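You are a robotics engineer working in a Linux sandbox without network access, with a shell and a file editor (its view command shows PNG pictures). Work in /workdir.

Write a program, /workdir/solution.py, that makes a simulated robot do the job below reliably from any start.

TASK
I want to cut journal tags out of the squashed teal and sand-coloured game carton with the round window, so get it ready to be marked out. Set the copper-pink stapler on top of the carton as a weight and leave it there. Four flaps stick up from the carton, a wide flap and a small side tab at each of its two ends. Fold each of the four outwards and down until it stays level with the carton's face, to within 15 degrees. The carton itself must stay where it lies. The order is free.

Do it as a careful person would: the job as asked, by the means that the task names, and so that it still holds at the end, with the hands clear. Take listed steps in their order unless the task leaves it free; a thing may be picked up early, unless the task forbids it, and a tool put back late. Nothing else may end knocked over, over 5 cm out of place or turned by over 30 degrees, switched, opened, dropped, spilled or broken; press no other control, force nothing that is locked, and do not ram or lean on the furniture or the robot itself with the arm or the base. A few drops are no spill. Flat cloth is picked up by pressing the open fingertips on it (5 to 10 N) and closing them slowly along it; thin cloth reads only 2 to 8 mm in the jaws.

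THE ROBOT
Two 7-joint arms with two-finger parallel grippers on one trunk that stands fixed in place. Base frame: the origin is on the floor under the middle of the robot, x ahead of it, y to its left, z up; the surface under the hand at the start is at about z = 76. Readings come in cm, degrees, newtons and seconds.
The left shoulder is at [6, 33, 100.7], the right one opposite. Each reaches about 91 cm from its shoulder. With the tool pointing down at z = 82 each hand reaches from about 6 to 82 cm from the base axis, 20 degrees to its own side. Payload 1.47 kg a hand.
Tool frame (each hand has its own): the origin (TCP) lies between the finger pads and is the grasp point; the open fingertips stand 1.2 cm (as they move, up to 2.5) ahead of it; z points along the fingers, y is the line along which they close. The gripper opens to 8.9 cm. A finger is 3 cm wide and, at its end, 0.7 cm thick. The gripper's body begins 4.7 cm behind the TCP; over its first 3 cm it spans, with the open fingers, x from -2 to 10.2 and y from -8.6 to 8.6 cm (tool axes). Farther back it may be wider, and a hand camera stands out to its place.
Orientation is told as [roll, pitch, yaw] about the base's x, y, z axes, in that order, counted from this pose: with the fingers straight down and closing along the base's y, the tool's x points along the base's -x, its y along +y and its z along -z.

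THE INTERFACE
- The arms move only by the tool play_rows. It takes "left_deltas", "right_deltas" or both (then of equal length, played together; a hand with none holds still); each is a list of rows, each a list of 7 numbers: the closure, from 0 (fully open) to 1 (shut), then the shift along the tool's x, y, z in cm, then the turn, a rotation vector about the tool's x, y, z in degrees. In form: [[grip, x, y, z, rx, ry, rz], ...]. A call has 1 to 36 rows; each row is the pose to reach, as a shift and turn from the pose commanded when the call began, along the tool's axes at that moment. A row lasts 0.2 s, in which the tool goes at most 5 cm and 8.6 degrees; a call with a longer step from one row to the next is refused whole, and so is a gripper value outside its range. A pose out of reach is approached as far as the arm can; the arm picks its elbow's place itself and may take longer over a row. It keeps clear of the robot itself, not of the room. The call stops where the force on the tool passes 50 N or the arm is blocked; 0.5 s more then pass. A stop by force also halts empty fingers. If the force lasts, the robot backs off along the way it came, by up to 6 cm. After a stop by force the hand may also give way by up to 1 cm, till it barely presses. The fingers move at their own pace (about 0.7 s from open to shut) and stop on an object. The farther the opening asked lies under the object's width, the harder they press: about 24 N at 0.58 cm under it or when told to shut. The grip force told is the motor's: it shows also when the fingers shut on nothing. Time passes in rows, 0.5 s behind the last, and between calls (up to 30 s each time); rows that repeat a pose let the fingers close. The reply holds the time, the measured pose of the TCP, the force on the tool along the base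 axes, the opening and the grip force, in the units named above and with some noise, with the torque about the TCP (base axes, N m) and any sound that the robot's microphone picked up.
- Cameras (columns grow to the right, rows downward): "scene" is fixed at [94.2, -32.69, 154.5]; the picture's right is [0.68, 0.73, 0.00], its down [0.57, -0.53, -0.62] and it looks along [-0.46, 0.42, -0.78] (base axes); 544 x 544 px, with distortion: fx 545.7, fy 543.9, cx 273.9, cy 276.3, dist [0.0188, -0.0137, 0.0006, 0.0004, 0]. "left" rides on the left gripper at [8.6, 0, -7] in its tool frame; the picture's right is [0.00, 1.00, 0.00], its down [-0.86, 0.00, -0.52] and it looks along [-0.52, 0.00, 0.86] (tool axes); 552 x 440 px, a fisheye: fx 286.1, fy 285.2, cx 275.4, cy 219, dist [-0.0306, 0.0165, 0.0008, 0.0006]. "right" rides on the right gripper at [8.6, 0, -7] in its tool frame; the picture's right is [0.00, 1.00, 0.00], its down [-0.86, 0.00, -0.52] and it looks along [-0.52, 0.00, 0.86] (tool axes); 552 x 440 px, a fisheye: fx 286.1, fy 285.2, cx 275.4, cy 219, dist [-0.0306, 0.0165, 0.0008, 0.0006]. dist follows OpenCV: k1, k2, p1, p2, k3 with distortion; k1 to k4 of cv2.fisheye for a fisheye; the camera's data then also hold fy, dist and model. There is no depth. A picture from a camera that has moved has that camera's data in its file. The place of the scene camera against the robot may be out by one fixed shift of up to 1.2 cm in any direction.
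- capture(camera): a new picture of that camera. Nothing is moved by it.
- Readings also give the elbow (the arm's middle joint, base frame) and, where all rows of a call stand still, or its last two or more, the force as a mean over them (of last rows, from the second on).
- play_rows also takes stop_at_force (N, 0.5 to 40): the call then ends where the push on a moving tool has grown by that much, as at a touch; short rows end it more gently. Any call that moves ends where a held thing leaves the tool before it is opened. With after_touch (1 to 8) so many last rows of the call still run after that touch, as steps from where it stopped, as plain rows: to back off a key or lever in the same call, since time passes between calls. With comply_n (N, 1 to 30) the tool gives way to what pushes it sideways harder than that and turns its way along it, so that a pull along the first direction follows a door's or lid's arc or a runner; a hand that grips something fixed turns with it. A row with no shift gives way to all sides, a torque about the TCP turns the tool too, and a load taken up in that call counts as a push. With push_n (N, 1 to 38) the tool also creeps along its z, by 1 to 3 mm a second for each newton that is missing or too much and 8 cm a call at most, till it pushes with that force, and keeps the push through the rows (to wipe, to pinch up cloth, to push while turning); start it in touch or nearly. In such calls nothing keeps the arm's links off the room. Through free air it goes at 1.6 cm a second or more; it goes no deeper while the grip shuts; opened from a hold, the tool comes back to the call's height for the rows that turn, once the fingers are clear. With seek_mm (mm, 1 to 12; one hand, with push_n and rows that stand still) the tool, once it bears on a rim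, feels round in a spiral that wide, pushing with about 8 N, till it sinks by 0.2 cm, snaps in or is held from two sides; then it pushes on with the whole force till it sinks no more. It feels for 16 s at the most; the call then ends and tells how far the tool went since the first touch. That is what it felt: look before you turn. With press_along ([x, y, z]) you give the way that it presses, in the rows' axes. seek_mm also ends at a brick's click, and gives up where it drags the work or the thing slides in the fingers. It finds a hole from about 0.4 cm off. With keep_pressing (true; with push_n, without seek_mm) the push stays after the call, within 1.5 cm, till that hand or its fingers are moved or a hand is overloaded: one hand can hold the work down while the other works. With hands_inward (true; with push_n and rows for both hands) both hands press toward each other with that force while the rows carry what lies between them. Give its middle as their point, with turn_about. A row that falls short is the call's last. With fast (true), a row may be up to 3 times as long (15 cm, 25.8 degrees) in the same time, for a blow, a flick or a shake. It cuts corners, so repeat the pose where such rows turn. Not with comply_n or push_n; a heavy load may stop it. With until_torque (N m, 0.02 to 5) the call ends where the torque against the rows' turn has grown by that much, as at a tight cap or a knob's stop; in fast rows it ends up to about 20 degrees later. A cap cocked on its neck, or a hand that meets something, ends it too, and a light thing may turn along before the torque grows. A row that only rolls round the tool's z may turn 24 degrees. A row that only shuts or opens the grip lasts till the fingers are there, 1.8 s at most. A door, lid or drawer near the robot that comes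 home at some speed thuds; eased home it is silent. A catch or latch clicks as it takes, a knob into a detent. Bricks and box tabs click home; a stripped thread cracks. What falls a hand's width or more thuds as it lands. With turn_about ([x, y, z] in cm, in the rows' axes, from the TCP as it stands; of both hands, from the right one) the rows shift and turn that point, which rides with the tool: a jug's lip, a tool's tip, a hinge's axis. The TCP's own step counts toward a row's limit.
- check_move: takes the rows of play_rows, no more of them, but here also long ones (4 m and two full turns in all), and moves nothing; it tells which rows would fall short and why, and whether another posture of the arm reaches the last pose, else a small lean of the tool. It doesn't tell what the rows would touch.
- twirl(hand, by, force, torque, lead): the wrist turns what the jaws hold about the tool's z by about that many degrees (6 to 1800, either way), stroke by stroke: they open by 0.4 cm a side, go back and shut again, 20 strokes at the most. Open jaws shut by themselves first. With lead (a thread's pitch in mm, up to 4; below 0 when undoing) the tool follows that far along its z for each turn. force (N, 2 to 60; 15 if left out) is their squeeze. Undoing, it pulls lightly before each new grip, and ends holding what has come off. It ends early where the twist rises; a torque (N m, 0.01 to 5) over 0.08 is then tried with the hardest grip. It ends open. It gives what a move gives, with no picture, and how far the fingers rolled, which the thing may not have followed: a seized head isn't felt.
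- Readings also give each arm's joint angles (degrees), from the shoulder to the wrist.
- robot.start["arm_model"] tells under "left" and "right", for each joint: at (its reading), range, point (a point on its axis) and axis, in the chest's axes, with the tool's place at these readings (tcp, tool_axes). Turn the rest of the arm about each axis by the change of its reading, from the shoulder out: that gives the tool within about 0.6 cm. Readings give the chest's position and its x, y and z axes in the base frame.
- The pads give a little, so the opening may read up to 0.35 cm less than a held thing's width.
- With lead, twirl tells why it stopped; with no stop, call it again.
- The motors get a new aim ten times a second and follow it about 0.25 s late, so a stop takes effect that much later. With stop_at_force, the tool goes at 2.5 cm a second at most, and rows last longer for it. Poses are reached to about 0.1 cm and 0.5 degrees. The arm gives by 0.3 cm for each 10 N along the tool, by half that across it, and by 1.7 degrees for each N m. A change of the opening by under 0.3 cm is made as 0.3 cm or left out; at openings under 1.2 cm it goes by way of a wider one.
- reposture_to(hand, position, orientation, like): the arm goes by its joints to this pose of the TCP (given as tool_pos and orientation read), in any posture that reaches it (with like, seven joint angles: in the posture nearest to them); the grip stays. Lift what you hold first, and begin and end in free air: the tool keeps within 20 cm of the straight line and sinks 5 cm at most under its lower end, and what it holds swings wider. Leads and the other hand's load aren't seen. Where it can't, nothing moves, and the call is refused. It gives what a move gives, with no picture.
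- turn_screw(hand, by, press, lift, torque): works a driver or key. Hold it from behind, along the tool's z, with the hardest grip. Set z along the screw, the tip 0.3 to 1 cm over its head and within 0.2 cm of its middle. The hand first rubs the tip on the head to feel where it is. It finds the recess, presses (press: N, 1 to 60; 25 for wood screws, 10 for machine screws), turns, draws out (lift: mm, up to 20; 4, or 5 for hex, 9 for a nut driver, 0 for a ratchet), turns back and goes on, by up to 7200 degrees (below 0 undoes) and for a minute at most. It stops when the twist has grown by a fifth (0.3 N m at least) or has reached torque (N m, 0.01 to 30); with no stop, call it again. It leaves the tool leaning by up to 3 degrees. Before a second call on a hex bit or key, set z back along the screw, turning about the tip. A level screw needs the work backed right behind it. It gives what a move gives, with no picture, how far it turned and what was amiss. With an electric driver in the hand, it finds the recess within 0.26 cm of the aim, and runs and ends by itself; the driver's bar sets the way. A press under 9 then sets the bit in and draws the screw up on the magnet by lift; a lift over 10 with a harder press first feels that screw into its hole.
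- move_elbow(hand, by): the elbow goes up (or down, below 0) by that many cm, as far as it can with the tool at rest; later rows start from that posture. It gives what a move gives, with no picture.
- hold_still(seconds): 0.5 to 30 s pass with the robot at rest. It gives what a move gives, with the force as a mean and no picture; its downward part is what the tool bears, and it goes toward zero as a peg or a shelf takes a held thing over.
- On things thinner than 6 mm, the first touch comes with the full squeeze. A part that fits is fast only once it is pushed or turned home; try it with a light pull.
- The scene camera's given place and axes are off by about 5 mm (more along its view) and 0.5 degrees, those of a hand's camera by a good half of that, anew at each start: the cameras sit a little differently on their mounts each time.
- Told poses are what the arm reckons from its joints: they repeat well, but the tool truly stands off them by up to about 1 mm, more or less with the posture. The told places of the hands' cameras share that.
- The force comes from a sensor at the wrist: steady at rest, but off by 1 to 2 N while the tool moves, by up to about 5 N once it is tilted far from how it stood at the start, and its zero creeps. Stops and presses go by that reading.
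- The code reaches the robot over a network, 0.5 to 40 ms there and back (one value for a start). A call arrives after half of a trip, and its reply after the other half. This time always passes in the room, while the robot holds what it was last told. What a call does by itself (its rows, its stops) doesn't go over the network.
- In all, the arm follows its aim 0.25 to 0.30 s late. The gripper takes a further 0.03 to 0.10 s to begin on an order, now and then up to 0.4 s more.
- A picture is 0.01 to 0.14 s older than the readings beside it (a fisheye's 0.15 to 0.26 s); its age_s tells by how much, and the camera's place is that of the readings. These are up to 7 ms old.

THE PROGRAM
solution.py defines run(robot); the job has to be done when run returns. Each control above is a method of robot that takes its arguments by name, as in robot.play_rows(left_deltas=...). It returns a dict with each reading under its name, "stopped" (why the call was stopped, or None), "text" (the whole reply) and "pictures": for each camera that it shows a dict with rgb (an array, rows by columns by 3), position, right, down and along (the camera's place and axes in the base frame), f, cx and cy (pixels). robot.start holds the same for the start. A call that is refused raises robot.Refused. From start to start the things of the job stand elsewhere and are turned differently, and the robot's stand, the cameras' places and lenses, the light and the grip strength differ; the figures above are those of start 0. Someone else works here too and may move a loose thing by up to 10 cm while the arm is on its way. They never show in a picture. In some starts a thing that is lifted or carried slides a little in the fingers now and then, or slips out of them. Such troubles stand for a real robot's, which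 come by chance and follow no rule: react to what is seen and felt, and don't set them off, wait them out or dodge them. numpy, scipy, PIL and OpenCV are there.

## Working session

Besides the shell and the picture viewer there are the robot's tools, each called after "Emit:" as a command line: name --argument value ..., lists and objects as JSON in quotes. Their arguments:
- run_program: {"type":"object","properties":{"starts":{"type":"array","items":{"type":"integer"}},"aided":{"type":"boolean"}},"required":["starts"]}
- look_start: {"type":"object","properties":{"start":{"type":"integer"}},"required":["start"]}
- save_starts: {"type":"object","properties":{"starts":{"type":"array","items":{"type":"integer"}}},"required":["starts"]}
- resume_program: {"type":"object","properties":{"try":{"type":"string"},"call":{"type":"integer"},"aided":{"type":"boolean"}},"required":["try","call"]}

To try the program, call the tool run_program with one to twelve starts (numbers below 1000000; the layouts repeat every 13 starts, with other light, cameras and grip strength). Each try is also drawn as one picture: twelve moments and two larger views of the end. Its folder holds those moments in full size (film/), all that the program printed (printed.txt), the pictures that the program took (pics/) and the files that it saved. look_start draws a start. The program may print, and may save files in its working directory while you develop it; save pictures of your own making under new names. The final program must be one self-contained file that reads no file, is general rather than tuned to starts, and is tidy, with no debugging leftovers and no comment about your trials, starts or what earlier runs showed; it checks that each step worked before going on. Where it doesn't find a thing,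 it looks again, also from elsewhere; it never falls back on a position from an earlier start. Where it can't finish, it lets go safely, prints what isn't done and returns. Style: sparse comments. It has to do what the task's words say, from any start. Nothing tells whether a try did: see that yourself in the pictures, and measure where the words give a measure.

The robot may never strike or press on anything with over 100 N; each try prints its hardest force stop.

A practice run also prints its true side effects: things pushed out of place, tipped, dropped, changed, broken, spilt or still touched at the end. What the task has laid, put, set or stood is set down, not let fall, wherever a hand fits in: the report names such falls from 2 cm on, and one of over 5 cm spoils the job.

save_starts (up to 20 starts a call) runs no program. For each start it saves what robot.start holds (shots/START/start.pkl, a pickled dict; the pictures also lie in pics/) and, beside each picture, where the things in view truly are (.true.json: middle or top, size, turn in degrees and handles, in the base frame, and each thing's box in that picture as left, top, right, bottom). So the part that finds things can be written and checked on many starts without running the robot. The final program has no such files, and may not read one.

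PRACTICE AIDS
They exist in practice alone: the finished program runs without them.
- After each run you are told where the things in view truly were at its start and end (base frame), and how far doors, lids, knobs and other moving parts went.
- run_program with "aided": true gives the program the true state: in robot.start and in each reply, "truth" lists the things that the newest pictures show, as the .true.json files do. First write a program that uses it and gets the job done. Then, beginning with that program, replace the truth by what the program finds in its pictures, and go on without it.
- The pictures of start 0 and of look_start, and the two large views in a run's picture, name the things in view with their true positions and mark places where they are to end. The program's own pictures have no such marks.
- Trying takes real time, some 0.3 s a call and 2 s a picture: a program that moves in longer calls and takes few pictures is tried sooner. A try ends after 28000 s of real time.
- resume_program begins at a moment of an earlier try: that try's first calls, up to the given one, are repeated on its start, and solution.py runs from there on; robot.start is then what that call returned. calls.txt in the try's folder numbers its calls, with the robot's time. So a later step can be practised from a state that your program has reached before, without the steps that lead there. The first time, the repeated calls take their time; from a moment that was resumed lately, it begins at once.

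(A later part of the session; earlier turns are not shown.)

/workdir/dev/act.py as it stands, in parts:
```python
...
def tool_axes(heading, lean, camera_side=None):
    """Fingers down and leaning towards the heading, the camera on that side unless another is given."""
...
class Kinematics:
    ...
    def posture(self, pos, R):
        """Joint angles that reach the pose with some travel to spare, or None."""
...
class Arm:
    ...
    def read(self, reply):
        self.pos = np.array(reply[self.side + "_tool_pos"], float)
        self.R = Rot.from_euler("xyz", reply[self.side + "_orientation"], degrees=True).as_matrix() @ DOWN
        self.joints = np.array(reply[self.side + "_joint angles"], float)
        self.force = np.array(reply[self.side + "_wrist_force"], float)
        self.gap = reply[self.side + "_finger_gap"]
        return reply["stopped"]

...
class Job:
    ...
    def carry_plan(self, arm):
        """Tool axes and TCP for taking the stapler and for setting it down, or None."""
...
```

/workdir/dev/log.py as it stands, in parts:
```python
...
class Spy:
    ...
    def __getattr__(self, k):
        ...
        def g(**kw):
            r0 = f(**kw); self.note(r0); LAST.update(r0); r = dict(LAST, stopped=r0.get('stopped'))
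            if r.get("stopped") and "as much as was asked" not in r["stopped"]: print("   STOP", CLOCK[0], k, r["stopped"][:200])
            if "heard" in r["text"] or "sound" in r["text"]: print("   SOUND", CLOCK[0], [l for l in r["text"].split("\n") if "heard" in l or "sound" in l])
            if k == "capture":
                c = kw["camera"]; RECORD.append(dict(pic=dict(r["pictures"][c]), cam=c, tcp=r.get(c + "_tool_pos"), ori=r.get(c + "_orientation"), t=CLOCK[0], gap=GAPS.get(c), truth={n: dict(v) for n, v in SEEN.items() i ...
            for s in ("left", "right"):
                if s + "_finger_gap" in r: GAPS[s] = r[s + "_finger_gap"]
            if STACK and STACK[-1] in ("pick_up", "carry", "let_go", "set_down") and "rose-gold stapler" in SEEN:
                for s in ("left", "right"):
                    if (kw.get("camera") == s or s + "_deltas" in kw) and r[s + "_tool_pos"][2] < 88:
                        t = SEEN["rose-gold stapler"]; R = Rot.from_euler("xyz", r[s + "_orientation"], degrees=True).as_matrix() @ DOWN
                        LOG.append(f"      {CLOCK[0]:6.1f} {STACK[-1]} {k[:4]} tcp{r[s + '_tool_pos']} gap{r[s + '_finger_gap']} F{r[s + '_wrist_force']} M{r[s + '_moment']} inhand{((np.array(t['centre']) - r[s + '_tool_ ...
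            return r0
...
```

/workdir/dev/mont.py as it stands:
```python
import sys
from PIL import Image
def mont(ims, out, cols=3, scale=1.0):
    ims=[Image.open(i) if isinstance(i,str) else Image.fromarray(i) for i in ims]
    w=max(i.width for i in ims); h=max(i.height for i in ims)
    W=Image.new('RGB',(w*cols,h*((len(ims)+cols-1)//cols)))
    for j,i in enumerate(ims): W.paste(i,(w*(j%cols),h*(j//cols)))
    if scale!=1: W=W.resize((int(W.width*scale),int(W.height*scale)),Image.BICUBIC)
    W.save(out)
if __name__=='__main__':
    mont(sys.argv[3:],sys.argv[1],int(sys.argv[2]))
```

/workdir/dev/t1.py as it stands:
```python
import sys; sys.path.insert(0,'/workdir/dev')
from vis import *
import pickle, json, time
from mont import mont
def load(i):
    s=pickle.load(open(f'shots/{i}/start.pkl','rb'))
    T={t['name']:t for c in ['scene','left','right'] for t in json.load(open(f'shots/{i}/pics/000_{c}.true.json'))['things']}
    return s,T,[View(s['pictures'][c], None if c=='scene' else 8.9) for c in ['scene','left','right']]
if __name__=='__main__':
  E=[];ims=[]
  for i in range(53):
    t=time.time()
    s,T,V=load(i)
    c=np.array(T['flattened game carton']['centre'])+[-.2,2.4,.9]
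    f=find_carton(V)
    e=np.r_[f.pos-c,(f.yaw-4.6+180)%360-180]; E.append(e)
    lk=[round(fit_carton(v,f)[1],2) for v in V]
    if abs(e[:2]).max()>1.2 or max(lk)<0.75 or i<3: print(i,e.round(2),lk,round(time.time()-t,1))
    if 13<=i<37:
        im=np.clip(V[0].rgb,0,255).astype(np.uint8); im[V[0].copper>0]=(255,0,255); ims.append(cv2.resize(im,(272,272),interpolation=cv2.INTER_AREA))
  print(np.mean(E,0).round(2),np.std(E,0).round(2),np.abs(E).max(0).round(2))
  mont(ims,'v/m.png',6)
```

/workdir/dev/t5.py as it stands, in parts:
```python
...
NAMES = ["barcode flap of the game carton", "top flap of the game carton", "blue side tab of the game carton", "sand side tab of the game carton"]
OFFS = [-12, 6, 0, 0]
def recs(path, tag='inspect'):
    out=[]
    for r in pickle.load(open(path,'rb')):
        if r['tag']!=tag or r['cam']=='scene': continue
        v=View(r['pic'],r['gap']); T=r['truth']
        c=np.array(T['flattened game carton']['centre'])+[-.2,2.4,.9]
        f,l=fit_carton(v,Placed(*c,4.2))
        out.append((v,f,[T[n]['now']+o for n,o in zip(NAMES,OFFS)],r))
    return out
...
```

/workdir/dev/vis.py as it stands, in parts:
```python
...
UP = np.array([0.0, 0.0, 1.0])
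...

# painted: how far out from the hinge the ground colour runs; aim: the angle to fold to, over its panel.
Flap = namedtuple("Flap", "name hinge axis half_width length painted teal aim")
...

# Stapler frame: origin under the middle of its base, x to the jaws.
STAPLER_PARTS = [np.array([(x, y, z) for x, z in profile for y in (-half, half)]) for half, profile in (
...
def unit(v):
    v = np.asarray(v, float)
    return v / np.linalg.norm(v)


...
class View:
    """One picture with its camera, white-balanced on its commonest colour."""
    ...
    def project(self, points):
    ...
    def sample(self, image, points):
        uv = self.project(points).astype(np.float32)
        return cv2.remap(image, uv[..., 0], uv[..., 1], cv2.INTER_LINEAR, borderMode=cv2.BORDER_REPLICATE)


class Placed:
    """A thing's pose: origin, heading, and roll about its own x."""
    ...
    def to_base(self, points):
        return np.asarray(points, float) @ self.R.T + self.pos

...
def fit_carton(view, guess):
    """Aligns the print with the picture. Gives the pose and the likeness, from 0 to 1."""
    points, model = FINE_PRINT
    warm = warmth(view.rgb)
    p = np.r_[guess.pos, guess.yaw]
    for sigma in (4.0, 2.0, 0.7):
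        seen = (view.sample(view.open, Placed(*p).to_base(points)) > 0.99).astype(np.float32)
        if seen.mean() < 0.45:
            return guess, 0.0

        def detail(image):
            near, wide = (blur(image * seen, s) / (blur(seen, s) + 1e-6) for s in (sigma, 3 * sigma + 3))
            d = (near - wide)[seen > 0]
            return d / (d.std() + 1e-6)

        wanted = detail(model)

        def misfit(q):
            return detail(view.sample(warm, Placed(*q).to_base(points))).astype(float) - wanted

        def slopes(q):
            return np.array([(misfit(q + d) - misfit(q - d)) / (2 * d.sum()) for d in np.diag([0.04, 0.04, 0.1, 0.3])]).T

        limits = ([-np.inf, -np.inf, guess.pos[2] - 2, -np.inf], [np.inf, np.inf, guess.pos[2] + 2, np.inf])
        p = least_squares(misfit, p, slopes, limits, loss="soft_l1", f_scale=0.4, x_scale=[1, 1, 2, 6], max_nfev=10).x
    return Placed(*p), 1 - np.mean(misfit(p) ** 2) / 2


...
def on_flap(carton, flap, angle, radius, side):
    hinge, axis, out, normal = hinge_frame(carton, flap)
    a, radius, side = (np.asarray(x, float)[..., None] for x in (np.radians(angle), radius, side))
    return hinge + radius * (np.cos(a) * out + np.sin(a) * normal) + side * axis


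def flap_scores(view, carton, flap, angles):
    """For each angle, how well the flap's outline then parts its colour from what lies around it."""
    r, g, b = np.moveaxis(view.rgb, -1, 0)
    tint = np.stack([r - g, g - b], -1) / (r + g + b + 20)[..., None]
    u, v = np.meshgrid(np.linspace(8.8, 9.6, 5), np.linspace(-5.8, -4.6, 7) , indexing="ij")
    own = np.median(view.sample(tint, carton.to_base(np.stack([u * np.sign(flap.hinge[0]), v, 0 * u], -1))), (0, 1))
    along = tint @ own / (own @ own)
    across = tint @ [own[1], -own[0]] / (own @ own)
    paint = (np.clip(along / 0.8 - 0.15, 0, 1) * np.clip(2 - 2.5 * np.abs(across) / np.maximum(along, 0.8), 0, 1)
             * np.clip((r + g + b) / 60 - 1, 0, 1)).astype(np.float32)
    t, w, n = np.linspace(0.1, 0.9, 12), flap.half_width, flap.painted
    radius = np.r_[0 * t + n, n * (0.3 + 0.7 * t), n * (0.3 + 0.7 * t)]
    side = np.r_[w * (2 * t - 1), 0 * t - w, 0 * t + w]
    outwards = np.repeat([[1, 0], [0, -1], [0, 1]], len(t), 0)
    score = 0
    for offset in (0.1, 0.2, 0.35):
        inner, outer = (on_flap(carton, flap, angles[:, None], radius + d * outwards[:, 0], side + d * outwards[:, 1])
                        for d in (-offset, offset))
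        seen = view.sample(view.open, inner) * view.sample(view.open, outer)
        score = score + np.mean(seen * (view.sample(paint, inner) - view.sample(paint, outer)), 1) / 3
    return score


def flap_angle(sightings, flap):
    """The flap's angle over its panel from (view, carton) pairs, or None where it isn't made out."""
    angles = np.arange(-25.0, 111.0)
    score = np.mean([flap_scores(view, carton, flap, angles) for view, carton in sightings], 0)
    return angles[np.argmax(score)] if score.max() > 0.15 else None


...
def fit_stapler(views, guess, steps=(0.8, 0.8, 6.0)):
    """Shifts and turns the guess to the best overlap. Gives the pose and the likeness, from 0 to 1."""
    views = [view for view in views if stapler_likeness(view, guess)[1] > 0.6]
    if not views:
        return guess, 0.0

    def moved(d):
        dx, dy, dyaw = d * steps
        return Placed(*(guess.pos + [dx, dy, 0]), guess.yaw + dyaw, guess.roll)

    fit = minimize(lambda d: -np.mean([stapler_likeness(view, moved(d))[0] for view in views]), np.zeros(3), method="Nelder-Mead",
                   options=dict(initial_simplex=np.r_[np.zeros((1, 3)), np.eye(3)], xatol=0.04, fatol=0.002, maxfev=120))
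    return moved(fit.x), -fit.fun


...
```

```bash
cd /workdir
for s in 16 24 26; do echo == $s; grep -v "^      " runs/011_start$s/log.txt | sed 's/S\[.*|/|/; s/ s\[.*//' | cut -c1-150; done; for s in 18 19 20 21 22 23 25; do tail -n2 runs/011_start$s/log.txt | head -n1| cut -c1-200; done
```

```text
== 16
  14.9 inspect['left'] C[67.32, 1.21, 77.61, 4.21, 0.0] A[59, 74, 68, 67] | T[58, 76, 70, 70] c[67.2, 1.2]
  21.8 feel_face['left'] z=78.01007556041777 | T[58, 76, 70, 70] c[67.2, 1.2]
  36.4 inspect['left'] C[67.32, 1.16, 78.01, 4.24, 0.0] A[-10, 74, 67, 66] | T[-5, 76, 70, 70] c[67.2, 1.2]
  36.4 fold['teal flap', -4.5]
  53.8 inspect['left'] C[67.34, 1.19, 78.01, 4.09, 0.0] A[-10, 5, 67, 66] | T[-6, 6, 70, 70] c[67.3, 1.2]
  53.8 fold['sand flap', 6.5]
  68.1 inspect['left'] C[67.32, 1.15, 78.01, 3.77, 0.0] A[-9, 5, -5, 67] | T[-6, 6, 5, 70] c[67.2, 1.2]
  68.1 fold['teal tab', 4.0]
  82.5 inspect['right'] C[67.22, 0.89, 78.01, 3.68, 0.0] A[-8, 4, -3, 66] | T[-6, 6, 5, 70] c[67.2, 1.2]
  98.3 inspect['right'] C[67.21, 0.86, 78.01, 4.05, 0.0] A[-8, 4, -4, 10] | T[-6, 6, 5, 11] c[67.2, 1.2]
  98.3 fold['sand tab', 4.0]
 112.4 inspect['right'] C[67.14, 0.84, 78.01, 4.27, 0.0] A[-8, 4, -4, 3] | T[-6, 6, 5, 1] c[67.1, 1.2]
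 112.4 fold['sand tab', np.float64(-2.0)]
 112.4 locate_stapler[] | T[-6, 6, 5, 1] c[67.1, 1.2]
 119.9 line_up['right'] | T[-6, 6, 5, 1] c[67.1, 1.2]
 126.9 pick_up[] | T[-6, 6, 5, 1] c[67.1, 1.2]
   EXC carry Trouble('the right hand fell short (None)')
 133.4 carry['right'] | T[-6, 6, 5, 1] c[67.1, 1.2]
   EXC set_stapler Trouble('the right hand fell short (None)')
 133.4 set_stapler[] | T[-6, 6, 5, 1] c[67.1, 1.2]
 133.4 let_go['left'] | T[-6, 6, 5, 1] c[67.1, 1.2]
 140.0 let_go['right'] | T[-6, 6, 5, 1] c[67.1, 1.2]
 150.5 inspect['left'] C[67.22, 1.17, 78.01, 4.38, 0.0] A[-10, 5, -5, 4] | T[-6, 6, 5, 1] c[67.1, 1.2]
 150.5 locate_stapler[] | T[-6, 6, 5, 1] c[67.1, 1.2]
 157.3 line_up['left'] | T[-6, 6, 5, 1] c[67.1, 1.2]
 164.3 pick_up[] | T[-6, 6, 5, 1] c[67.1, 1.2]
 169.6 carry['left'] | T[-6, 6, 5, 1] c[67.1, 1.2]
 177.2 let_go['left'] | T[-6, 6, 5, 1] c[67.1, 1.2]
 185.3 inspect['left'] C[67.24, 1.11, 78.01, 4.55, 0.0] A[-9, 7, -7, 4] | T[-6, 6, 5, 1] c[67.1, 1.2]
 185.3 set_stapler[] | T[-6, 6, 5, 1] c[67.1, 1.2]
== 24
  13.0 inspect['left'] C[72.25, 1.22, 77.76, 4.08, 0.0] A[58, 72, 66, 66] | T[58, 76, 70, 70] c[72.2, 1.2]
  20.3 feel_face['left'] z=77.81209707020115 | T[58, 76, 70, 70] c[72.2, 1.2]
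  34.7 inspect['left'] C[72.27, 1.21, 77.81, 4.06, 0.0] A[-7, 73, 66, 67] | T[-5, 76, 70, 70] c[72.2, 1.2]
  34.7 fold['teal flap', -4.5]
  52.2 inspect['left'] C[72.28, 1.23, 77.81, 3.98, 0.0] A[-7, 5, 66, 66] | T[-5, 7, 70, 70] c[72.3, 1.2]
  52.2 fold['sand flap', 6.5]
  66.5 inspect['left'] C[72.22, 1.21, 77.81, 3.64, 0.0] A[-7, 4, 0, 67] | T[-5, 7, 9, 70] c[72.2, 1.2]
  66.5 fold['teal tab', 4.0]
  81.0 inspect['right'] C[72.24, 1.27, 77.81, 3.88, 0.0] A[-8, 8, -3, 65] | T[-5, 7, 9, 70] c[72.2, 1.2]
  96.7 inspect['right'] C[72.21, 1.24, 77.81, 4.09, 0.0] A[-7, 8, -3, -2] | T[-5, 7, 9, -5] c[72.2, 1.2]
  96.7 fold['sand tab', 4.0]
  96.7 locate_stapler[] | T[-5, 7, 9, -5] c[72.2, 1.2]
 109.0 line_up['left'] | T[-5, 7, 9, -5] c[72.2, 1.2]
 116.4 pick_up[] | T[-5, 7, 9, -5] c[72.2, 1.2]
 128.7 carry['left'] | T[-5, 7, 9, -5] c[72.2, 1.2]
 136.5 let_go['left'] | T[-5, 7, 9, -5] c[72.3, 1.2]
 145.2 inspect['left'] C[72.31, 1.18, 77.81, 4.0, 0.0] A[-7, 6, -2, -3] | T[-5, 7, 9, -5] c[72.3, 1.2]
 145.2 set_stapler[] | T[-5, 7, 9, -5] c[72.3, 1.2]
== 26
  13.4 inspect['left'] C[72.21, 0.6, 77.97, 4.31, 0.0] A[55, 73, 68, 67] | T[58, 76, 70, 70] c[72.2, 1.2]
  20.8 feel_face['left'] z=77.90393340731521 | T[58, 76, 70, 70] c[72.3, 1.2]
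  35.2 inspect['left'] C[72.25, 0.6, 77.9, 4.35, 0.0] A[-8, 72, 67, 66] | T[-4, 76, 70, 70] c[72.3, 1.2]
  35.2 fold['teal flap', -4.5]
  52.6 inspect['left'] C[72.24, 0.59, 77.9, 4.28, 0.0] A[-8, 5, 67, 67] | T[-4, 8, 70, 70] c[72.3, 1.2]
  52.6 fold['sand flap', 6.5]
  66.8 inspect['left'] C[72.22, 0.6, 77.9, 3.98, 0.0] A[-7, 5, 0, 67] | T[-4, 7, 9, 70] c[72.2, 1.2]
  66.8 fold['teal tab', 4.0]
  81.3 inspect['right'] C[71.96, 1.15, 77.9, 3.95, 0.0] A[-8, 8, -4, 64] | T[-4, 7, 9, 70] c[72.2, 1.2]
  96.8 inspect['right'] C[71.97, 1.13, 77.9, 4.02, 0.0] A[-8, 6, -4, 12] | T[-4, 7, 9, 8] c[72.2, 1.2]
  96.8 fold['sand tab', 4.0]
 111.0 inspect['right'] C[71.96, 1.09, 77.9, 4.11, 0.0] A[-8, 10, -4, 3] | T[-4, 7, 9, -2] c[72.2, 1.2]
 111.0 fold['sand tab', np.float64(-2.0)]
 111.0 locate_stapler[] | T[-4, 7, 9, -2] c[72.2, 1.2]
 122.0 line_up['left'] | T[-4, 7, 9, -2] c[72.2, 1.2]
 128.9 pick_up[] | T[-4, 7, 9, -2] c[72.2, 1.2]
 138.4 carry['left'] | T[-4, 7, 9, -2] c[72.2, 1.2]
 146.0 let_go['left'] | T[-4, 7, 9, -2] c[72.3, 1.2]
 154.2 inspect['left'] C[72.3, 0.59, 77.9, 4.27, 0.0] A[-7, 7, -2, 0] | T[-4, 7, 9, -2] c[72.3, 1.2]
 154.2 set_stapler[] | T[-4, 7, 9, -2] c[72.3, 1.2]
 120.5 inspect['left'] C[67.24, 1.1, 77.89, 4.56, 0.0] A[-7, 6, -2, 3] S[68.2, -0.05, 77.89, 362.09, 0.0] | T[-6, 8, 7, 2] c[67.3, 1.1] s[68.4, -0.3, 79.3] 4.0 1
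 123.1 inspect['left'] C[67.23, 1.29, 77.92, 4.57, 0.0] A[-8, 4, -7, 2] S[68.16, -0.52, 77.92, 363.58, 0.0] | T[-7, 8, 0, 3] c[67.3, 1.2] s[68.1, -0.1, 79.3] 4.0 1
 144.1 inspect['left'] C[67.61, 1.27, 77.87, 4.33, 0.0] A[-7, 6, -6, 4] S[68.74, -0.25, 77.87, -175.65, 0.0] | T[-6, 7, 4, 3] c[67.2, 1.2] s[68.4, -0.3, 79.3] -176.0 1
 142.2 inspect['left'] C[72.52, 1.01, 77.93, 4.16, 0.0] A[-9, 3, -1, 3] S[73.84, -0.67, 77.93, 362.81, 0.0] | T[-6, 7, 9, 3] c[72.2, 1.2] s[73.3, -0.4, 79.3] 4.0 1
 145.1 inspect['left'] C[67.48, 1.07, 77.89, 4.4, 0.0] A[-9, 5, -3, 5] S[68.54, -0.47, 77.89, 363.71, 0.0] | T[-6, 7, 6, 2] c[67.3, 1.2] s[68.0, 0.0, 79.3] 4.0 1
 141.9 inspect['left'] C[66.8, 0.65, 77.84, 3.46, 0.0] A[-7, 6, 0, 1] S[68.46, -0.63, 77.84, -174.52, 0.0] | T[-4, 8, 10, 1] c[67.2, 1.1] s[69.0, -0.2, 79.3] -176.0 1
 151.0 inspect['left'] C[67.33, 1.27, 77.85, 4.11, 0.0] A[-6, 7, -4, 3] S[67.82, -0.59, 77.85, -175.42, 0.0] | T[-5, 7, 6, 2] c[67.2, 1.2] s[67.9, -0.4, 79.3] -175.0 1
```

```bash
cd /workdir/dev; grep -A14 "locate_stapler" ../runs/011_start16/log.txt | head -32 | cut -c1-210; cat > t6.py <<'EOF'
import sys,pickle; sys.path.insert(0,'/workdir')
exec(open('vis.py').read()+open('act.py').read())
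class Rb:
    def __init__(s,i): s.start=pickle.load(open(f'shots/{i}/start.pkl','rb'))
if __name__=='__main__':
  j=Job(Rb(16)); j.carton=Placed(67.14,.84,78.01,4.27); j.stapler=Placed(35.7,11.6,76.1,155)
  for a in j.arms:
    print(a.side,a.shoulder,j.carry_plan(a) is not None)
    for lean in (6,12,18,24):
        take=tool_axes(-25,lean); st=j.stapler.to_base([-1.2,0,3])
        print(lean,[None if q is None else q.round() for q in (a.kinematics.posture(p,take) for p in (st,st+10*UP))])
  print(j.arms[0].kinematics.range)
EOF
python3 t6.py
```

```text
 112.4 locate_stapler[] S[33.93, 13.14, 76.11, 333.99, 0.0] | T[-6, 6, 5, 1] c[67.1, 1.2] s[35.7, 11.6, 77.4] 155.0 0
 119.9 line_up['right'] S[35.62, 11.43, 76.11, 154.58, 0.0] | T[-6, 6, 5, 1] c[67.1, 1.2] s[35.7, 11.6, 77.4] 155.0 0
       121.3 pick_up play tcp[36.78, 10.86, 86.01] gap6.6 F[0.0, -0.3, 0.1] M[0.05, 0.01, 0.0] inhand[-2.1, -0.2, 8.4] z77.4 tilt0 arm-0.0
       124.8 pick_up play tcp[36.66, 10.97, 79.03] gap6.6 F[-0.2, -0.1, -0.1] M[0.01, -0.02, 0.0] inhand[-1.3, -0.2, 1.5] z77.4 tilt0 arm-0.0
       124.8 pick_up capt tcp[36.66, 10.97, 79.03] gap6.6 F[-0.2, -0.1, -0.1] M[0.01, -0.02, 0.0] inhand[-1.3, -0.2, 1.5] z77.4 tilt0 arm-0.0
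       126.9 pick_up play tcp[36.67, 11.0, 79.08] gap2.79 F[0.6, 1.0, 0.8] M[0.02, -0.02, 0.06] inhand[-1.3, 0.1, 1.5] z77.4 tilt0 arm-0.0
       126.9 pick_up capt tcp[36.67, 11.0, 79.08] gap2.79 F[0.6, 1.0, 0.8] M[0.02, -0.02, 0.06] inhand[-1.3, 0.1, 1.5] z77.4 tilt0 arm-0.0
 126.9 pick_up[] S[35.62, 11.43, 76.11, 154.58, 0.0] | T[-6, 6, 5, 1] c[67.1, 1.2] s[35.6, 11.4, 77.4] 155.0 0
       128.3 carry play tcp[36.65, 10.95, 81.03] gap2.79 F[0.1, -0.2, -2.4] M[0.03, -0.01, 0.0] inhand[-1.3, 0.0, 1.5] z79.4 tilt0 arm-0.0
       128.3 carry capt tcp[36.65, 10.95, 81.03] gap2.79 F[0.1, -0.2, -2.4] M[0.03, -0.01, 0.0] inhand[-1.3, 0.0, 1.5] z79.4 tilt0 arm-0.0
       130.1 carry play tcp[39.16, 12.78, 80.99] gap2.79 F[-0.1, -0.3, -2.1] M[0.05, -0.04, 0.01] inhand[-1.3, 0.1, 1.5] z79.4 tilt0 arm-0.0
       130.1 carry capt tcp[39.16, 12.78, 80.99] gap2.79 F[-0.1, -0.3, -2.1] M[0.05, -0.04, 0.01] inhand[-1.3, 0.1, 1.5] z79.4 tilt0 arm-0.0
       133.4 carry play tcp[63.35, 14.5, 81.05] gap2.79 F[0.2, -0.4, -2.3] M[0.06, 0.0, 0.01] inhand[-1.3, 0.0, 1.5] z79.4 tilt0 arm-0.0
   EXC carry Trouble('the right hand fell short (None)')
 133.4 carry['right'] S[35.62, 11.43, 76.11, 154.58, 0.0] | T[-6, 6, 5, 1] c[67.1, 1.2] s[62.2, 14.4, 79.4] -176.0 0
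--
 150.5 locate_stapler[] S[60.84, 15.69, 76.11, 181.97, 0.0] | T[-6, 6, 5, 1] c[67.1, 1.2] s[62.2, 14.5, 77.4] -175.0 0
 157.3 line_up['left'] S[62.0, 14.76, 76.11, -175.36, 0.0] | T[-6, 6, 5, 1] c[67.1, 1.2] s[62.2, 14.5, 77.4] -175.0 0
       158.5 pick_up play tcp[63.19, 14.78, 86.04] gap6.72 F[0.7, 0.3, 0.1] M[-0.03, 0.12, -0.01] inhand[-1.9, 0.2, 8.5] z77.4 tilt0 arm-0.0
       162.2 pick_up play tcp[63.19, 14.83, 79.06] gap6.72 F[0.6, 0.3, 0.0] M[-0.03, 0.1, -0.01] inhand[-1.2, 0.3, 1.5] z77.4 tilt0 arm-0.0
       162.2 pick_up capt tcp[63.19, 14.83, 79.06] gap6.72 F[0.6, 0.3, 0.0] M[-0.03, 0.1, -0.01] inhand[-1.2, 0.3, 1.5] z77.4 tilt0 arm-0.0
       164.3 pick_up play tcp[63.2, 14.85, 79.09] gap2.79 F[-0.3, 0.1, 1.3] M[-0.03, 0.3, -0.01] inhand[-1.2, 0.1, 1.6] z77.4 tilt0 arm-0.0
       164.3 pick_up capt tcp[63.2, 14.85, 79.09] gap2.79 F[-0.3, 0.1, 1.3] M[-0.03, 0.3, -0.01] inhand[-1.2, 0.1, 1.6] z77.4 tilt0 arm-0.0
 164.3 pick_up[] S[62.0, 14.76, 76.11, -175.36, 0.0] | T[-6, 6, 5, 1] c[67.1, 1.2] s[62.2, 14.7, 77.4] -176.0 0
       165.8 carry play tcp[63.18, 14.83, 81.02] gap2.79 F[0.4, 0.3, -2.1] M[-0.03, 0.05, -0.01] inhand[-1.1, 0.0, 1.5] z79.4 tilt0 arm-0.0
       165.8 carry capt tcp[63.18, 14.83, 81.02] gap2.79 F[0.4, 0.3, -2.1] M[-0.03, 0.05, -0.01] inhand[-1.1, 0.0, 1.5] z79.4 tilt0 arm-0.0
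       165.8 carry capt tcp[63.18, 14.83, 81.02] gap2.79 F[0.4, 0.3, -2.1] M[-0.03, 0.05, -0.01] inhand[-1.1, 0.0, 1.5] z79.4 tilt0 arm-0.0
       167.1 carry play tcp[63.17, 14.84, 82.91] gap2.79 F[0.5, 0.2, -2.2] M[-0.02, 0.06, -0.01] inhand[-1.2, 0.1, 1.6] z81.2 tilt1 arm-0.0
       169.6 carry play tcp[69.26, -0.17, 82.88] gap2.79 F[0.6, 0.3, -2.4] M[-0.03, 0.09, 0.0] inhand[-1.1, -0.0, 1.6] z81.2 tilt0 arm-0.0
       169.6 carry capt tcp[69.26, -0.17, 82.88] gap2.79 F[0.6, 0.3, -2.4] M[-0.03, 0.09, 0.0] inhand[-1.1, -0.0, 1.6] z81.2 tilt0 arm-0.0
 169.6 carry['left'] S[62.0, 14.76, 76.11, -175.36, 0.0] | T[-6, 6, 5, 1] c[67.1, 1.2] s[68.3, -0.2, 81.2] -175.0 0
left [  6.01  33.01 100.69] True
6 [array([ 27.,   0.,   8., 153.,  -3.,  21.,  13.]), array([ 28., -16.,   8., 148.,   2.,  42.,  10.])]
12 [array([ 26.,  -1.,   9., 158.,  -9.,  12.,  19.]), array([ 29., -19.,   8., 153.,   1.,  34.,  11.])]
18 [None, array([ 29., -22.,   8., 159.,  -1.,  26.,  13.])]
24 [None, None]
right [  6.01 -32.99 100.69] True
6 [array([ 50.,  27.,   7., 113., -14.,  41.,  92.]), array([ 48.,  17.,  10., 109., -11.,  54.,  89.])]
12 [array([ 53.,  27.,   6., 113., -23.,  41., 101.]), array([ 50.,  17.,  10., 109., -18.,  54.,  96.])]
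18 [array([ 55.,  27.,   6., 113., -31.,  43., 109.]), array([ 52.,  17.,  11., 110., -26.,  55., 102.])]
24 [array([ 58.,  28.,   5., 112., -38.,  46., 116.]), array([ 54.,  18.,  11., 110., -33.,  57., 108.])]
[[-175.  175.]
 [-116.  118.]
 [-175.  175.]
 [  -3.  181.]
 [-175.  175.]
 [ -95.  178.]
 [-175.  175.]]
```

```bash
cd /workdir; for d in runs/010* runs/011*; do echo -n "$d: "; grep -E "^      " $d/log.txt | grep "gap2" | grep play | sed -E 's/.*inhand\[([^]]*)\] z[0-9.]* tilt([0-9]*).*/[\1|\2]/' | tr -d ' ' | uniq | tr '\n' ' '; echo; done; grep -h "line_up" runs/01[01]*/log.txt | sed 's/| T.*\] s/ true/' 
```

```text
runs/010_start1: [-1.6,-0.0,1.2|0] [-1.7,0.1,1.5|3] [-1.8,0.0,1.5|3] [-1.7,0.0,1.5|3] [-1.7,-0.0,1.4|4] [-1.7,0.0,1.5|3] [-1.7,-0.0,1.5|3] [-1.7,0.0,1.5|0] 
runs/010_start2: [0.7,-0.0,1.9|0] [0.7,0.0,1.8|0] [0.7,-0.1,1.9|0] [0.7,-0.0,1.9|0] [0.6,-0.1,1.9|0] 
runs/010_start4: [1.3,-0.1,1.6|0] [1.3,-0.1,1.5|0] [1.4,-0.1,1.6|1] [1.4,-0.1,1.5|0] [1.3,-0.1,1.5|0] [1.4,-0.0,1.5|0] [1.4,-0.1,1.5|0] 
runs/011_start16: [-1.3,0.1,1.5|0] [-1.3,0.0,1.5|0] [-1.3,0.1,1.5|0] [-1.3,0.0,1.5|0] [-1.3,-0.0,1.6|0] [-1.2,0.1,1.6|0] [-1.1,0.0,1.5|0] [-1.2,0.1,1.6|1] [-1.1,-0.0,1.6|0] [-1.1,0.0,1.5|0] 
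runs/011_start18: [1.3,0.0,1.7|0] [1.3,0.1,1.7|0] [1.3,0.0,1.6|0] [1.4,0.0,1.6|0] [1.3,0.0,1.6|0] [1.4,0.0,1.6|0] 
runs/011_start19: [1.1,0.0,1.7|0] [1.1,-0.0,1.6|0] [1.1,0.0,1.6|0] [1.1,-0.0,1.6|0] [1.1,0.0,1.7|1] [1.1,-0.0,1.7|0] [1.1,0.0,1.7|0] 
runs/011_start20: [-1.4,-0.1,1.4|0] [-1.5,-0.1,1.3|0] [-1.4,-0.0,1.3|0] [-1.5,-0.0,1.6|2] [-1.5,-0.1,1.7|2] [-1.5,-0.1,1.6|2] 
runs/011_start21: [0.7,0.0,1.8|0] [0.8,-0.0,1.8|0] [0.7,-0.0,1.8|0] [0.7,0.0,1.8|0] [0.7,0.0,1.8|1] [0.8,0.0,1.8|0] [0.7,0.0,1.7|0] 
runs/011_start22: [1.0,-0.0,1.7|0] [1.0,-0.0,1.6|0] [0.9,-0.0,1.6|0] [0.9,-0.1,1.6|0] [0.8,-0.1,1.6|0] [0.9,-0.0,1.6|0] [0.9,-0.1,1.6|0] 
runs/011_start23: [-1.0,0.1,1.3|0] [-0.9,0.1,1.3|0] [-0.9,-0.0,1.5|1] [-1.0,-0.0,1.5|1] [-1.0,-0.0,1.7|0] [-1.0,0.0,1.7|0] 
runs/011_start24: [-1.5,-0.0,1.2|0] [-1.6,-0.1,1.1|0] [-1.5,0.0,1.2|0] [-1.5,-0.0,1.2|0] [-1.5,-0.0,1.1|0] [-1.5,0.0,1.0|0] 
runs/011_start25: [-1.6,0.0,1.3|0] [-1.6,0.1,1.3|0] [-1.6,-0.0,1.4|0] [-1.5,-0.0,1.3|0] [-1.5,-0.0,1.2|0] [-1.6,-0.1,1.3|0] [-1.6,-0.0,1.2|0] 
runs/011_start26: [-1.4,0.0,1.4|0] [-1.4,0.1,1.3|0] [-1.5,0.1,1.3|0] [-1.4,0.0,1.3|0] [-1.5,0.1,1.3|0] [-1.4,0.0,1.3|0] 
 110.5 line_up['left'] S[46.89, -5.43, 76.03, 170.53, 0.0]  true[47.0, -5.4, 77.4] 171.0 0
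 111.3 line_up['left'] S[25.75, 10.85, 76.08, 61.24, 0.0]  true[25.6, 10.8, 77.4] 61.0 0
  90.5 line_up['left'] S[40.04, 22.05, 75.91, 294.45, 0.0]  true[40.2, 21.8, 77.4] -65.0 0
 119.9 line_up['right'] S[35.62, 11.43, 76.11, 154.58, 0.0]  true[35.7, 11.6, 77.4] 155.0 0
 157.3 line_up['left'] S[62.0, 14.76, 76.11, -175.36, 0.0]  true[62.2, 14.5, 77.4] -175.0 0
  89.3 line_up['left'] S[37.72, 0.36, 75.99, 26.25, 0.0]  true[38.1, 0.4, 77.4] 26.0 0
  91.0 line_up['left'] S[35.31, -7.73, 76.02, 79.19, 0.0]  true[35.6, -7.7, 77.4] 79.0 0
 109.8 line_up['left'] S[39.75, 13.08, 75.97, 132.73, 0.0]  true[39.5, 13.0, 77.4] 133.0 0
 110.7 line_up['left'] S[40.82, 7.69, 76.03, 29.44, 0.0]  true[40.7, 7.7, 77.4] 29.0 0
 112.5 line_up['left'] S[30.37, -1.98, 75.99, 79.42, 0.0]  true[30.5, -2.0, 77.4] 79.0 0
 109.3 line_up['left'] S[28.32, 12.32, 75.94, 250.96, 0.0]  true[28.3, 12.9, 77.4] -109.0 0
 109.0 line_up['left'] S[40.05, -9.7, 75.91, 158.28, 0.0]  true[40.1, -9.9, 77.4] 158.0 0
 114.3 line_up['left'] S[24.62, -6.26, 75.95, 245.59, 0.0]  true[24.9, -6.7, 77.4] -114.0 0
 122.0 line_up['left'] S[47.14, 18.78, 76.0, 179.21, 0.0]  true[47.4, 19.2, 77.4] 179.0 0
```

```bash
cd /workdir/dev; cat > t7.py <<'EOF'
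from t1 import *
ims=[]
for run in ['010_start1','010_start2','011_start20']:
    R=[r for r in pickle.load(open(f'runs/{run}/rec.pkl','rb')) if r['tag'] in('pick_up','carry')]
    for r in [R[0],R[1],R[-2],R[-1]]:
        v=View(r['pic'],r['gap']); im=np.array(r['pic']['rgb']).copy()
        cs,_=cv2.findContours(np.uint8(v.copper>0),cv2.RETR_LIST,cv2.CHAIN_APPROX_NONE); cv2.drawContours(im,cs,-1,(0,255,255),1)
        cs,_=cv2.findContours(np.uint8(v.open>0),cv2.RETR_LIST,cv2.CHAIN_APPROX_NONE); cv2.drawContours(im,cs,-1,(0,255,0),1)
        ims.append(im)
mont(ims,'v/m.png',4,0.65)
EOF
python3 t7.py
```

```text
(no output)
```

View /workdir/v/m.png

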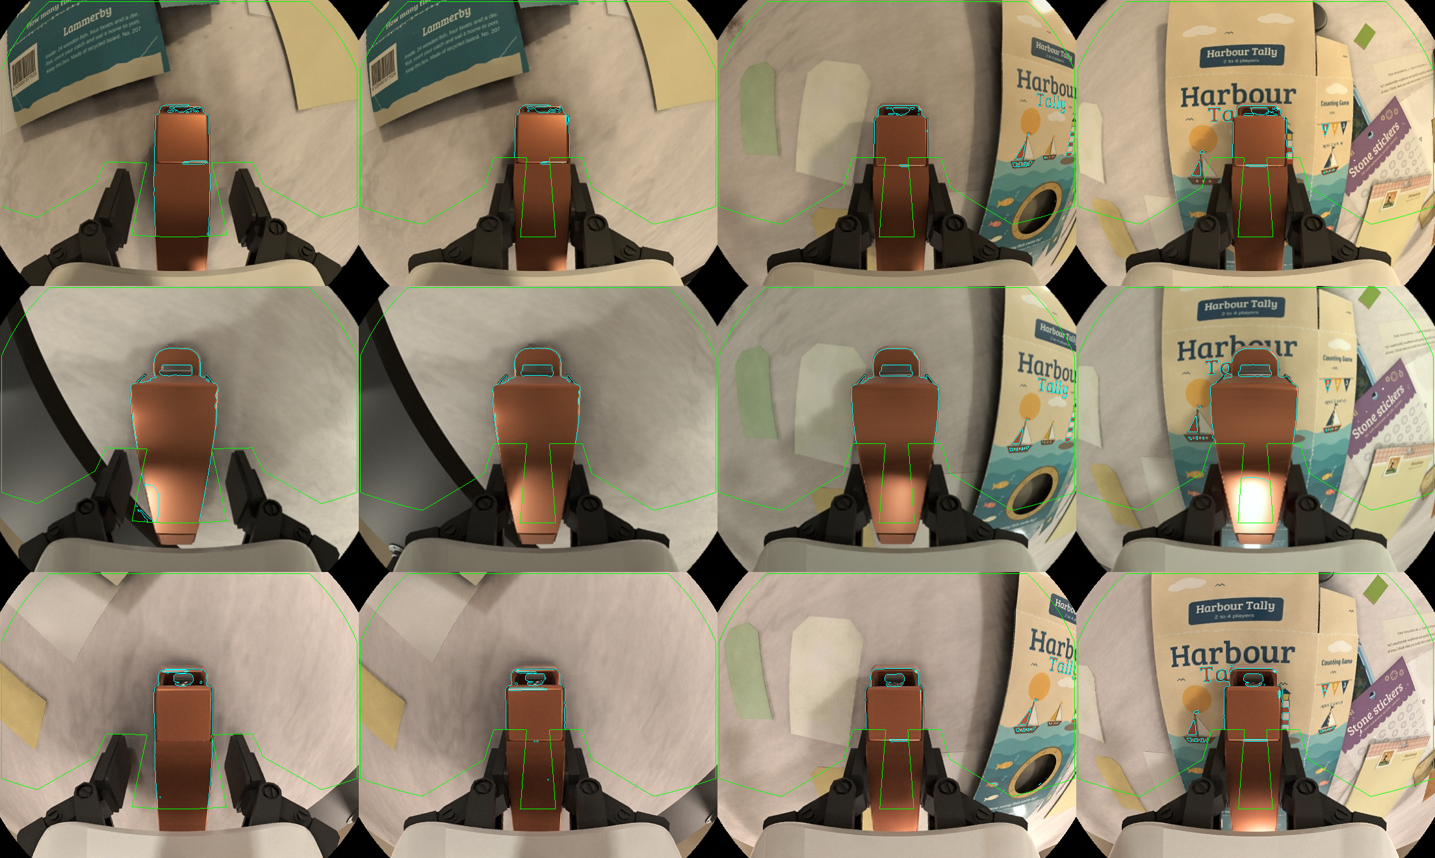

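```bash
cd /workdir/dev; python3 - <<'EOF'
s=open('vis.py').read()
a=s.index("# painted: how far"); b=s.index("# Stapler frame")
s=s[:a]+'''# outline: the corners of the part in the ground colour, out from the hinge and along it; aim: the angle to fold to.
Flap = namedtuple("Flap", "name hinge axis half_width length outline aim")
FLAPS = [Flap("teal flap", (-10.03, 0.0, 0.0), (-0.03, 1.0, 0.0), 6.15, 6.8,
              ((0, -6.15), (5.55, -6.15), (5.55, 6.15), (0, 6.15)), -4.5),
         Flap("sand flap", (10.03, 0.0, 0.0), (-0.01, -1.0, 0.0), 6.05, 7.5,
              ((0, -6.05), (7.5, -6.05), (7.5, 6.05), (0, 6.05)), 6.5),
         Flap("teal tab", (-9.72, -8.5, -0.75), (-0.095, 0.935, 0.34), 2.1, 3.2,
              ((0, -2.1), (3.2, -2.1), (3.2, 2.1), (0, 2.1)), 4.0),
         Flap("sand tab", (10.17, -8.3, -0.72), (0.095, -0.935, -0.34), 2.0, 3.2,
              ((0, -2.0), (3.2, -2.0), (3.2, 2.0), (0, 2.0)), 4.0)]

'''+s[b:]
a=s.index("def flap_scores"); b=s.index("def flap_angle")
s=s[:a]+'''def ground_colour(view, carton, flap):
    """How much each pixel looks like the carton's end beside the flap, from 0 to 1."""
    r, g, b = np.moveaxis(view.rgb, -1, 0)
    tint = np.stack([r - g, g - b], -1) / (r + g + b + 20)[..., None]
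    u, v = np.meshgrid(np.linspace(9.0, 9.6, 4) * np.sign(flap.hinge[0]), np.linspace(-5.8, 5.6, 30))
    own = np.median(view.sample(tint, carton.to_base(np.stack([u, v, 0 * u], -1))), (0, 1))
    along = tint @ own / (own @ own)
    across = tint @ [own[1], -own[0]] / (own @ own)
    return (np.clip(along / 0.8 - 0.15, 0, 1) * np.clip(2 - 2.5 * np.abs(across) / np.maximum(along, 0.8), 0, 1)
            * np.clip((r + g + b) / 60 - 1, 0, 1)).astype(np.float32)


def flap_scores(view, carton, flap, angles, paint=None):
    """For each angle, how well the flap's outline then parts its colour from what lies around it."""
    if paint is None: paint = ground_colour(view, carton, flap)
    corners, t = np.array(flap.outline, float), np.linspace(0.1, 0.9, 12)[:, None]
    edges = np.diff(corners, axis=0)
    points = np.concatenate([corners[0] + (0.3 + 0.7 * t) * edges[0], corners[1] + t * edges[1], corners[2] + 0.7 * t * edges[2]])
    outwards = np.repeat([unit([side, -radius]) for radius, side in edges], len(t), 0)
    score = 0
    for offset in (0.1, 0.2, 0.35):
        inner, outer = (on_flap(carton, flap, angles[:, None], *(points + d * outwards).T) for d in (-offset, offset))
        seen = view.sample(view.open, inner) * view.sample(view.open, outer)
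        score = score + np.mean(seen * (view.sample(paint, inner) - view.sample(paint, outer)), 1) / 3
    return score


'''+s[b:]
open('vis.py','w').write(s)
EOF
cat > t8.py <<'EOF'
from t5 import *
import glob,os
def groups(paths):
    G=[]
    for p in paths:
        cache=f'/tmp/cache_{os.path.basename(os.path.dirname(p))}.pkl'
        R=[r for r in pickle.load(open(p,'rb')) if r['tag']=='inspect' and r['cam']!='scene']
        V=[View(r['pic'],r['gap']) for r in R]
        if os.path.exists(cache): P=pickle.load(open(cache,'rb'))
        else:
            P=[]
            for r,v in zip(R,V):
                c=np.array(r['truth']['flattened game carton']['centre'])+[-.2,2.4,.9]
                f,l=fit_carton(v,Placed(*c,4.2)); P.append((*f.pos,f.yaw,l))
            pickle.dump(P,open(cache,'wb'))
        last=None
        for r,v,q in zip(R,V,P):
            v.copper=v.plain=None
            A=[r['truth'][n]['now']+o for n,o in zip(NAMES,OFFS)]
            on=r['truth']['rose-gold stapler']['centre'][2]>78.5
            if last is None or r['t']-last>4.5: G.append(dict(S=[],A=A,on=on,run=p.split('/')[1],t=r['t'],cam=r['cam'],lk=[]))
            last=r['t']; G[-1]['S'].append((v,Placed(*q[:4]))); G[-1]['lk'].append(q[4])
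    return G
def report(G,flaps,paints=None):
    angles=np.arange(-25.,111.)
    for k,f in enumerate(flaps):
        rows=[]
        for g in G:
            sc=np.mean([flap_scores(v,c,f,angles) for v,c in g['S']],0)
            rows.append((g['A'][k],angles[np.argmax(sc)]-g['A'][k],sc.max(),g['on']))
        rows=np.array(rows)
        for nm,m in (('standing',rows[:,0]>40),('folded',(rows[:,0]<40)&(rows[:,3]==0)),('stapler on',rows[:,3]==1)):
            e=rows[m,1]; print(f.name,nm,m.sum(),'err mean %.1f sd %.1f min %.1f max %.1f'%(e.mean(),e.std(),e.min(),e.max()),'score min %.2f mean %.2f'%(rows[m,2].min(),rows[m,2].mean()))
if __name__=='__main__':
    G=groups(sorted(glob.glob('runs/01[01]*/rec.pkl')))
    print(len(G),'likeness',np.min([l for g in G if not g['on'] for l in g['lk']]),np.min([l for g in G if g['on'] for l in g['lk']]))
    report(G,FLAPS)
    new=[]
    for k,f in enumerate(FLAPS):
        D=[(v,c,g['A'][k],ground_colour(v,c,f)) for g in G for v,c in g['S']]
        D=[d for d in D if d[2]<40][::2]+[d for d in D if d[2]>40][::4]
        def mk(x): 
            o=np.array(f.outline,float); o[0,1]+=x[0]; o[1]+=x[1:3]; o[2]+=x[3:5]; o[3,1]+=x[5]
            return f._replace(outline=tuple(map(tuple,o.round(3).tolist())))
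        cost=lambda x:-np.mean([flap_scores(v,c,mk(x),np.array([a]),p)[0] for v,c,a,p in D])
        r=minimize(cost,np.zeros(6),method='Nelder-Mead',options=dict(initial_simplex=np.r_[np.zeros((1,6)),.25*np.eye(6)],xatol=.01,fatol=1e-4,maxfev=400))
        print(f.name,np.round(mk(r.x).outline,2).tolist(),-cost(np.zeros(6)),-r.fun); new.append(mk(r.x))
    report(G,new)
EOF
time python3 t8.py
```

```text
91 likeness 0.9218655461455385 0.11156825221439293
teal flap standing 13 err mean -0.4 sd 0.5 min -1.0 max 0.0 score min 0.26 mean 0.29
teal flap folded 65 err mean -1.4 sd 0.6 min -2.8 max -0.2 score min 0.31 mean 0.37
teal flap stapler on 13 err mean -1.0 sd 0.7 min -2.3 max 0.3 score min 0.20 mean 0.32
sand flap standing 26 err mean -3.2 sd 1.3 min -5.0 max 0.0 score min 0.31 mean 0.37
sand flap folded 52 err mean -2.0 sd 1.5 min -4.4 max 3.6 score min 0.18 mean 0.38
sand flap stapler on 13 err mean 26.9 sd 47.7 min -19.1 max 98.9 score min 0.13 mean 0.28
teal tab standing 39 err mean -4.4 sd 0.6 min -5.0 max -3.0 score min 0.33 mean 0.39
teal tab folded 39 err mean -9.3 sd 1.5 min -12.4 max -6.5 score min 0.47 mean 0.58
teal tab stapler on 13 err mean -9.3 sd 1.3 min -11.1 max -6.5 score min 0.38 mean 0.48
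sand tab standing 62 err mean -3.6 sd 0.7 min -6.0 max -3.0 score min 0.32 mean 0.44
sand tab folded 16 err mean 1.3 sd 1.5 min -1.5 max 3.6 score min 0.24 mean 0.30
sand tab stapler on 13 err mean -0.5 sd 1.7 min -5.3 max 1.1 score min 0.16 mean 0.24
teal flap [[0.0, -6.1], [5.71, -5.9], [5.3, 3.56], [0.0, 2.23]] 0.35327113 0.49768349528312683
sand flap [[0.0, -6.49], [7.39, -6.04], [7.48, 5.59], [0.0, 6.15]] 0.2918177 0.36868512630462646
teal tab [[0.0, -2.33], [3.07, -1.22], [3.07, 2.7], [0.0, 2.38]] 0.24921003 0.5726394653320312
sand tab [[0.0, -2.61], [3.57, -1.98], [3.09, 1.68], [0.0, 1.94]] 0.3385805 0.4619389772415161
teal flap standing 13 err mean 0.3 sd 0.5 min 0.0 max 1.0 score min 0.42 mean 0.48
teal flap folded 65 err mean 1.2 sd 0.7 min -0.6 max 2.8 score min 0.45 mean 0.50
teal flap stapler on 13 err mean 1.4 sd 0.7 min 0.2 max 2.8 score min 0.28 mean 0.42
sand flap standing 26 err mean -0.8 sd 0.4 min -1.0 max 0.0 score min 0.41 mean 0.48
sand flap folded 52 err mean 1.3 sd 1.9 min -1.4 max 6.6 score min 0.19 mean 0.43
sand flap stapler on 13 err mean -1.6 sd 7.1 min -17.1 max 13.9 score min 0.11 mean 0.29
teal tab standing 39 err mean 1.7 sd 0.4 min 1.0 max 2.0 score min 0.51 mean 0.56
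teal tab folded 39 err mean -0.4 sd 0.6 min -2.2 max 0.7 score min 0.56 mean 0.67
teal tab stapler on 13 err mean -0.3 sd 1.4 min -3.6 max 1.7 score min 0.43 mean 0.55
sand tab standing 62 err mean -0.5 sd 0.5 min -1.0 max 0.0 score min 0.35 mean 0.50
sand tab folded 16 err mean 3.0 sd 1.4 min 0.5 max 5.5 score min 0.29 mean 0.39
sand tab stapler on 13 err mean 1.7 sd 1.8 min -3.3 max 3.7 score min 0.18 mean 0.30
real	1m35.713s
user	1m46.022s
sys	0m1.647s
```

```bash
cd /workdir/dev; cat > t9.py <<'EOF'
from t8 import *
def ov(v,c,A,flaps,k=None,scale=2.2):
    im=np.clip(v.rgb*1.1,0,255).astype(np.uint8)
    if k is not None: im=np.repeat(np.uint8(255*ground_colour(v,c,flaps[k]))[...,None],3,2)
    uv=v.project(c.to_base([0,-2,0])); W,H=220,380
    cr=cv2.resize(cv2.getRectSubPix(im,(W,H),tuple(map(float,uv))),None,fx=scale,fy=scale,interpolation=cv2.INTER_CUBIC)
    for f,a in zip(flaps,A):
        o=np.array(f.outline,float); o=(v.project(on_flap(c,f,np.array([a]*4),*o.T))-uv+[W/2,H/2])*scale-.5
        cv2.polylines(cr,[np.int32(o*16)],True,(255,0,255),1,cv2.LINE_AA,4)
    return cr
if __name__=='__main__':
    G=groups(sorted(glob.glob('runs/01[01]*/rec.pkl')))
    for g in G:
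        if g['on']: print(g['run'],np.round(g['lk'],2),[c.pos.round(1) for v,c in g['S']])
    O=[[[0.0, -6.1], [5.71, -5.9], [5.3, 3.56], [0.0, 2.23]],[[0.0, -6.49], [7.39, -6.04], [7.48, 5.59], [0.0, 6.15]],[[0.0, -2.33], [3.07, -1.22], [3.07, 2.7], [0.0, 2.38]],[[0.0, -2.61], [3.57, -1.98], [3.09, 1.68], [0.0, 1.94]]]
    F=[f._replace(outline=o) for f,o in zip(FLAPS,O)]
    g=[g for g in G if g['on']][0]
    mont([ov(*g['S'][0],g['A'],F),ov(*g['S'][0],g['A'],F,0),ov(*g['S'][0],g['A'],F,1)],'v/m.png',3)
EOF
python3 t9.py
```

```text
010_start1 [0.62 0.14 0.77] [array([72.2,  0.9, 78. ]), array([73. ,  1.3, 79.9]), array([72.2,  1. , 77.9])]
010_start2 [0.69 0.66 0.78] [array([67.6, -4.1, 78. ]), array([67.6, -3.9, 78.1]), array([67.6, -4. , 77.9])]
010_start4 [0.67 0.63] [array([67. ,  5.9, 77.7]), array([67. ,  5.9, 77.9])]
011_start16 [0.64 0.28 0.77] [array([67.2,  1.1, 77.6]), array([68.1,  2.2, 79.9]), array([67.3,  1.1, 77.6])]
011_start18 [0.69 0.66] [array([67.2,  1.1, 77.1]), array([67.3,  1.1, 77.2])]
011_start19 [0.7  0.68] [array([67.2,  1.3, 78.2]), array([67.3,  1.3, 78.4])]
011_start20 [0.63 0.12 0.77] [array([67.6,  1.3, 77.8]), array([68.5,  1.7, 79.9]), array([67.6,  1.3, 77.7])]
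011_start21 [0.68 0.65] [array([72.5,  1. , 77.8]), array([72.5,  1.1, 78. ])]
011_start22 [0.67 0.65] [array([67.5,  1.1, 78.2]), array([67.5,  1.1, 78.3])]
011_start23 [0.64 0.55] [array([66.8,  0.6, 77.4]), array([66.9,  0.9, 77.9])]
011_start24 [0.63 0.22 0.77] [array([72.3,  1.2, 77.8]), array([73.2,  2. , 79.9]), array([72.3,  1.2, 77.6])]
011_start25 [0.61 0.21 0.76 0.63] [array([67.3,  1.2, 78.6]), array([68.1,  0.6, 79.6]), array([67.4,  1.3, 78.6]), array([67.3,  1.2, 78.8])]
011_start26 [0.63 0.11 0.77] [array([72.3,  0.6, 77.9]), array([73.2,  0.8, 79.9]), array([72.3,  0.6, 77.8])]
```

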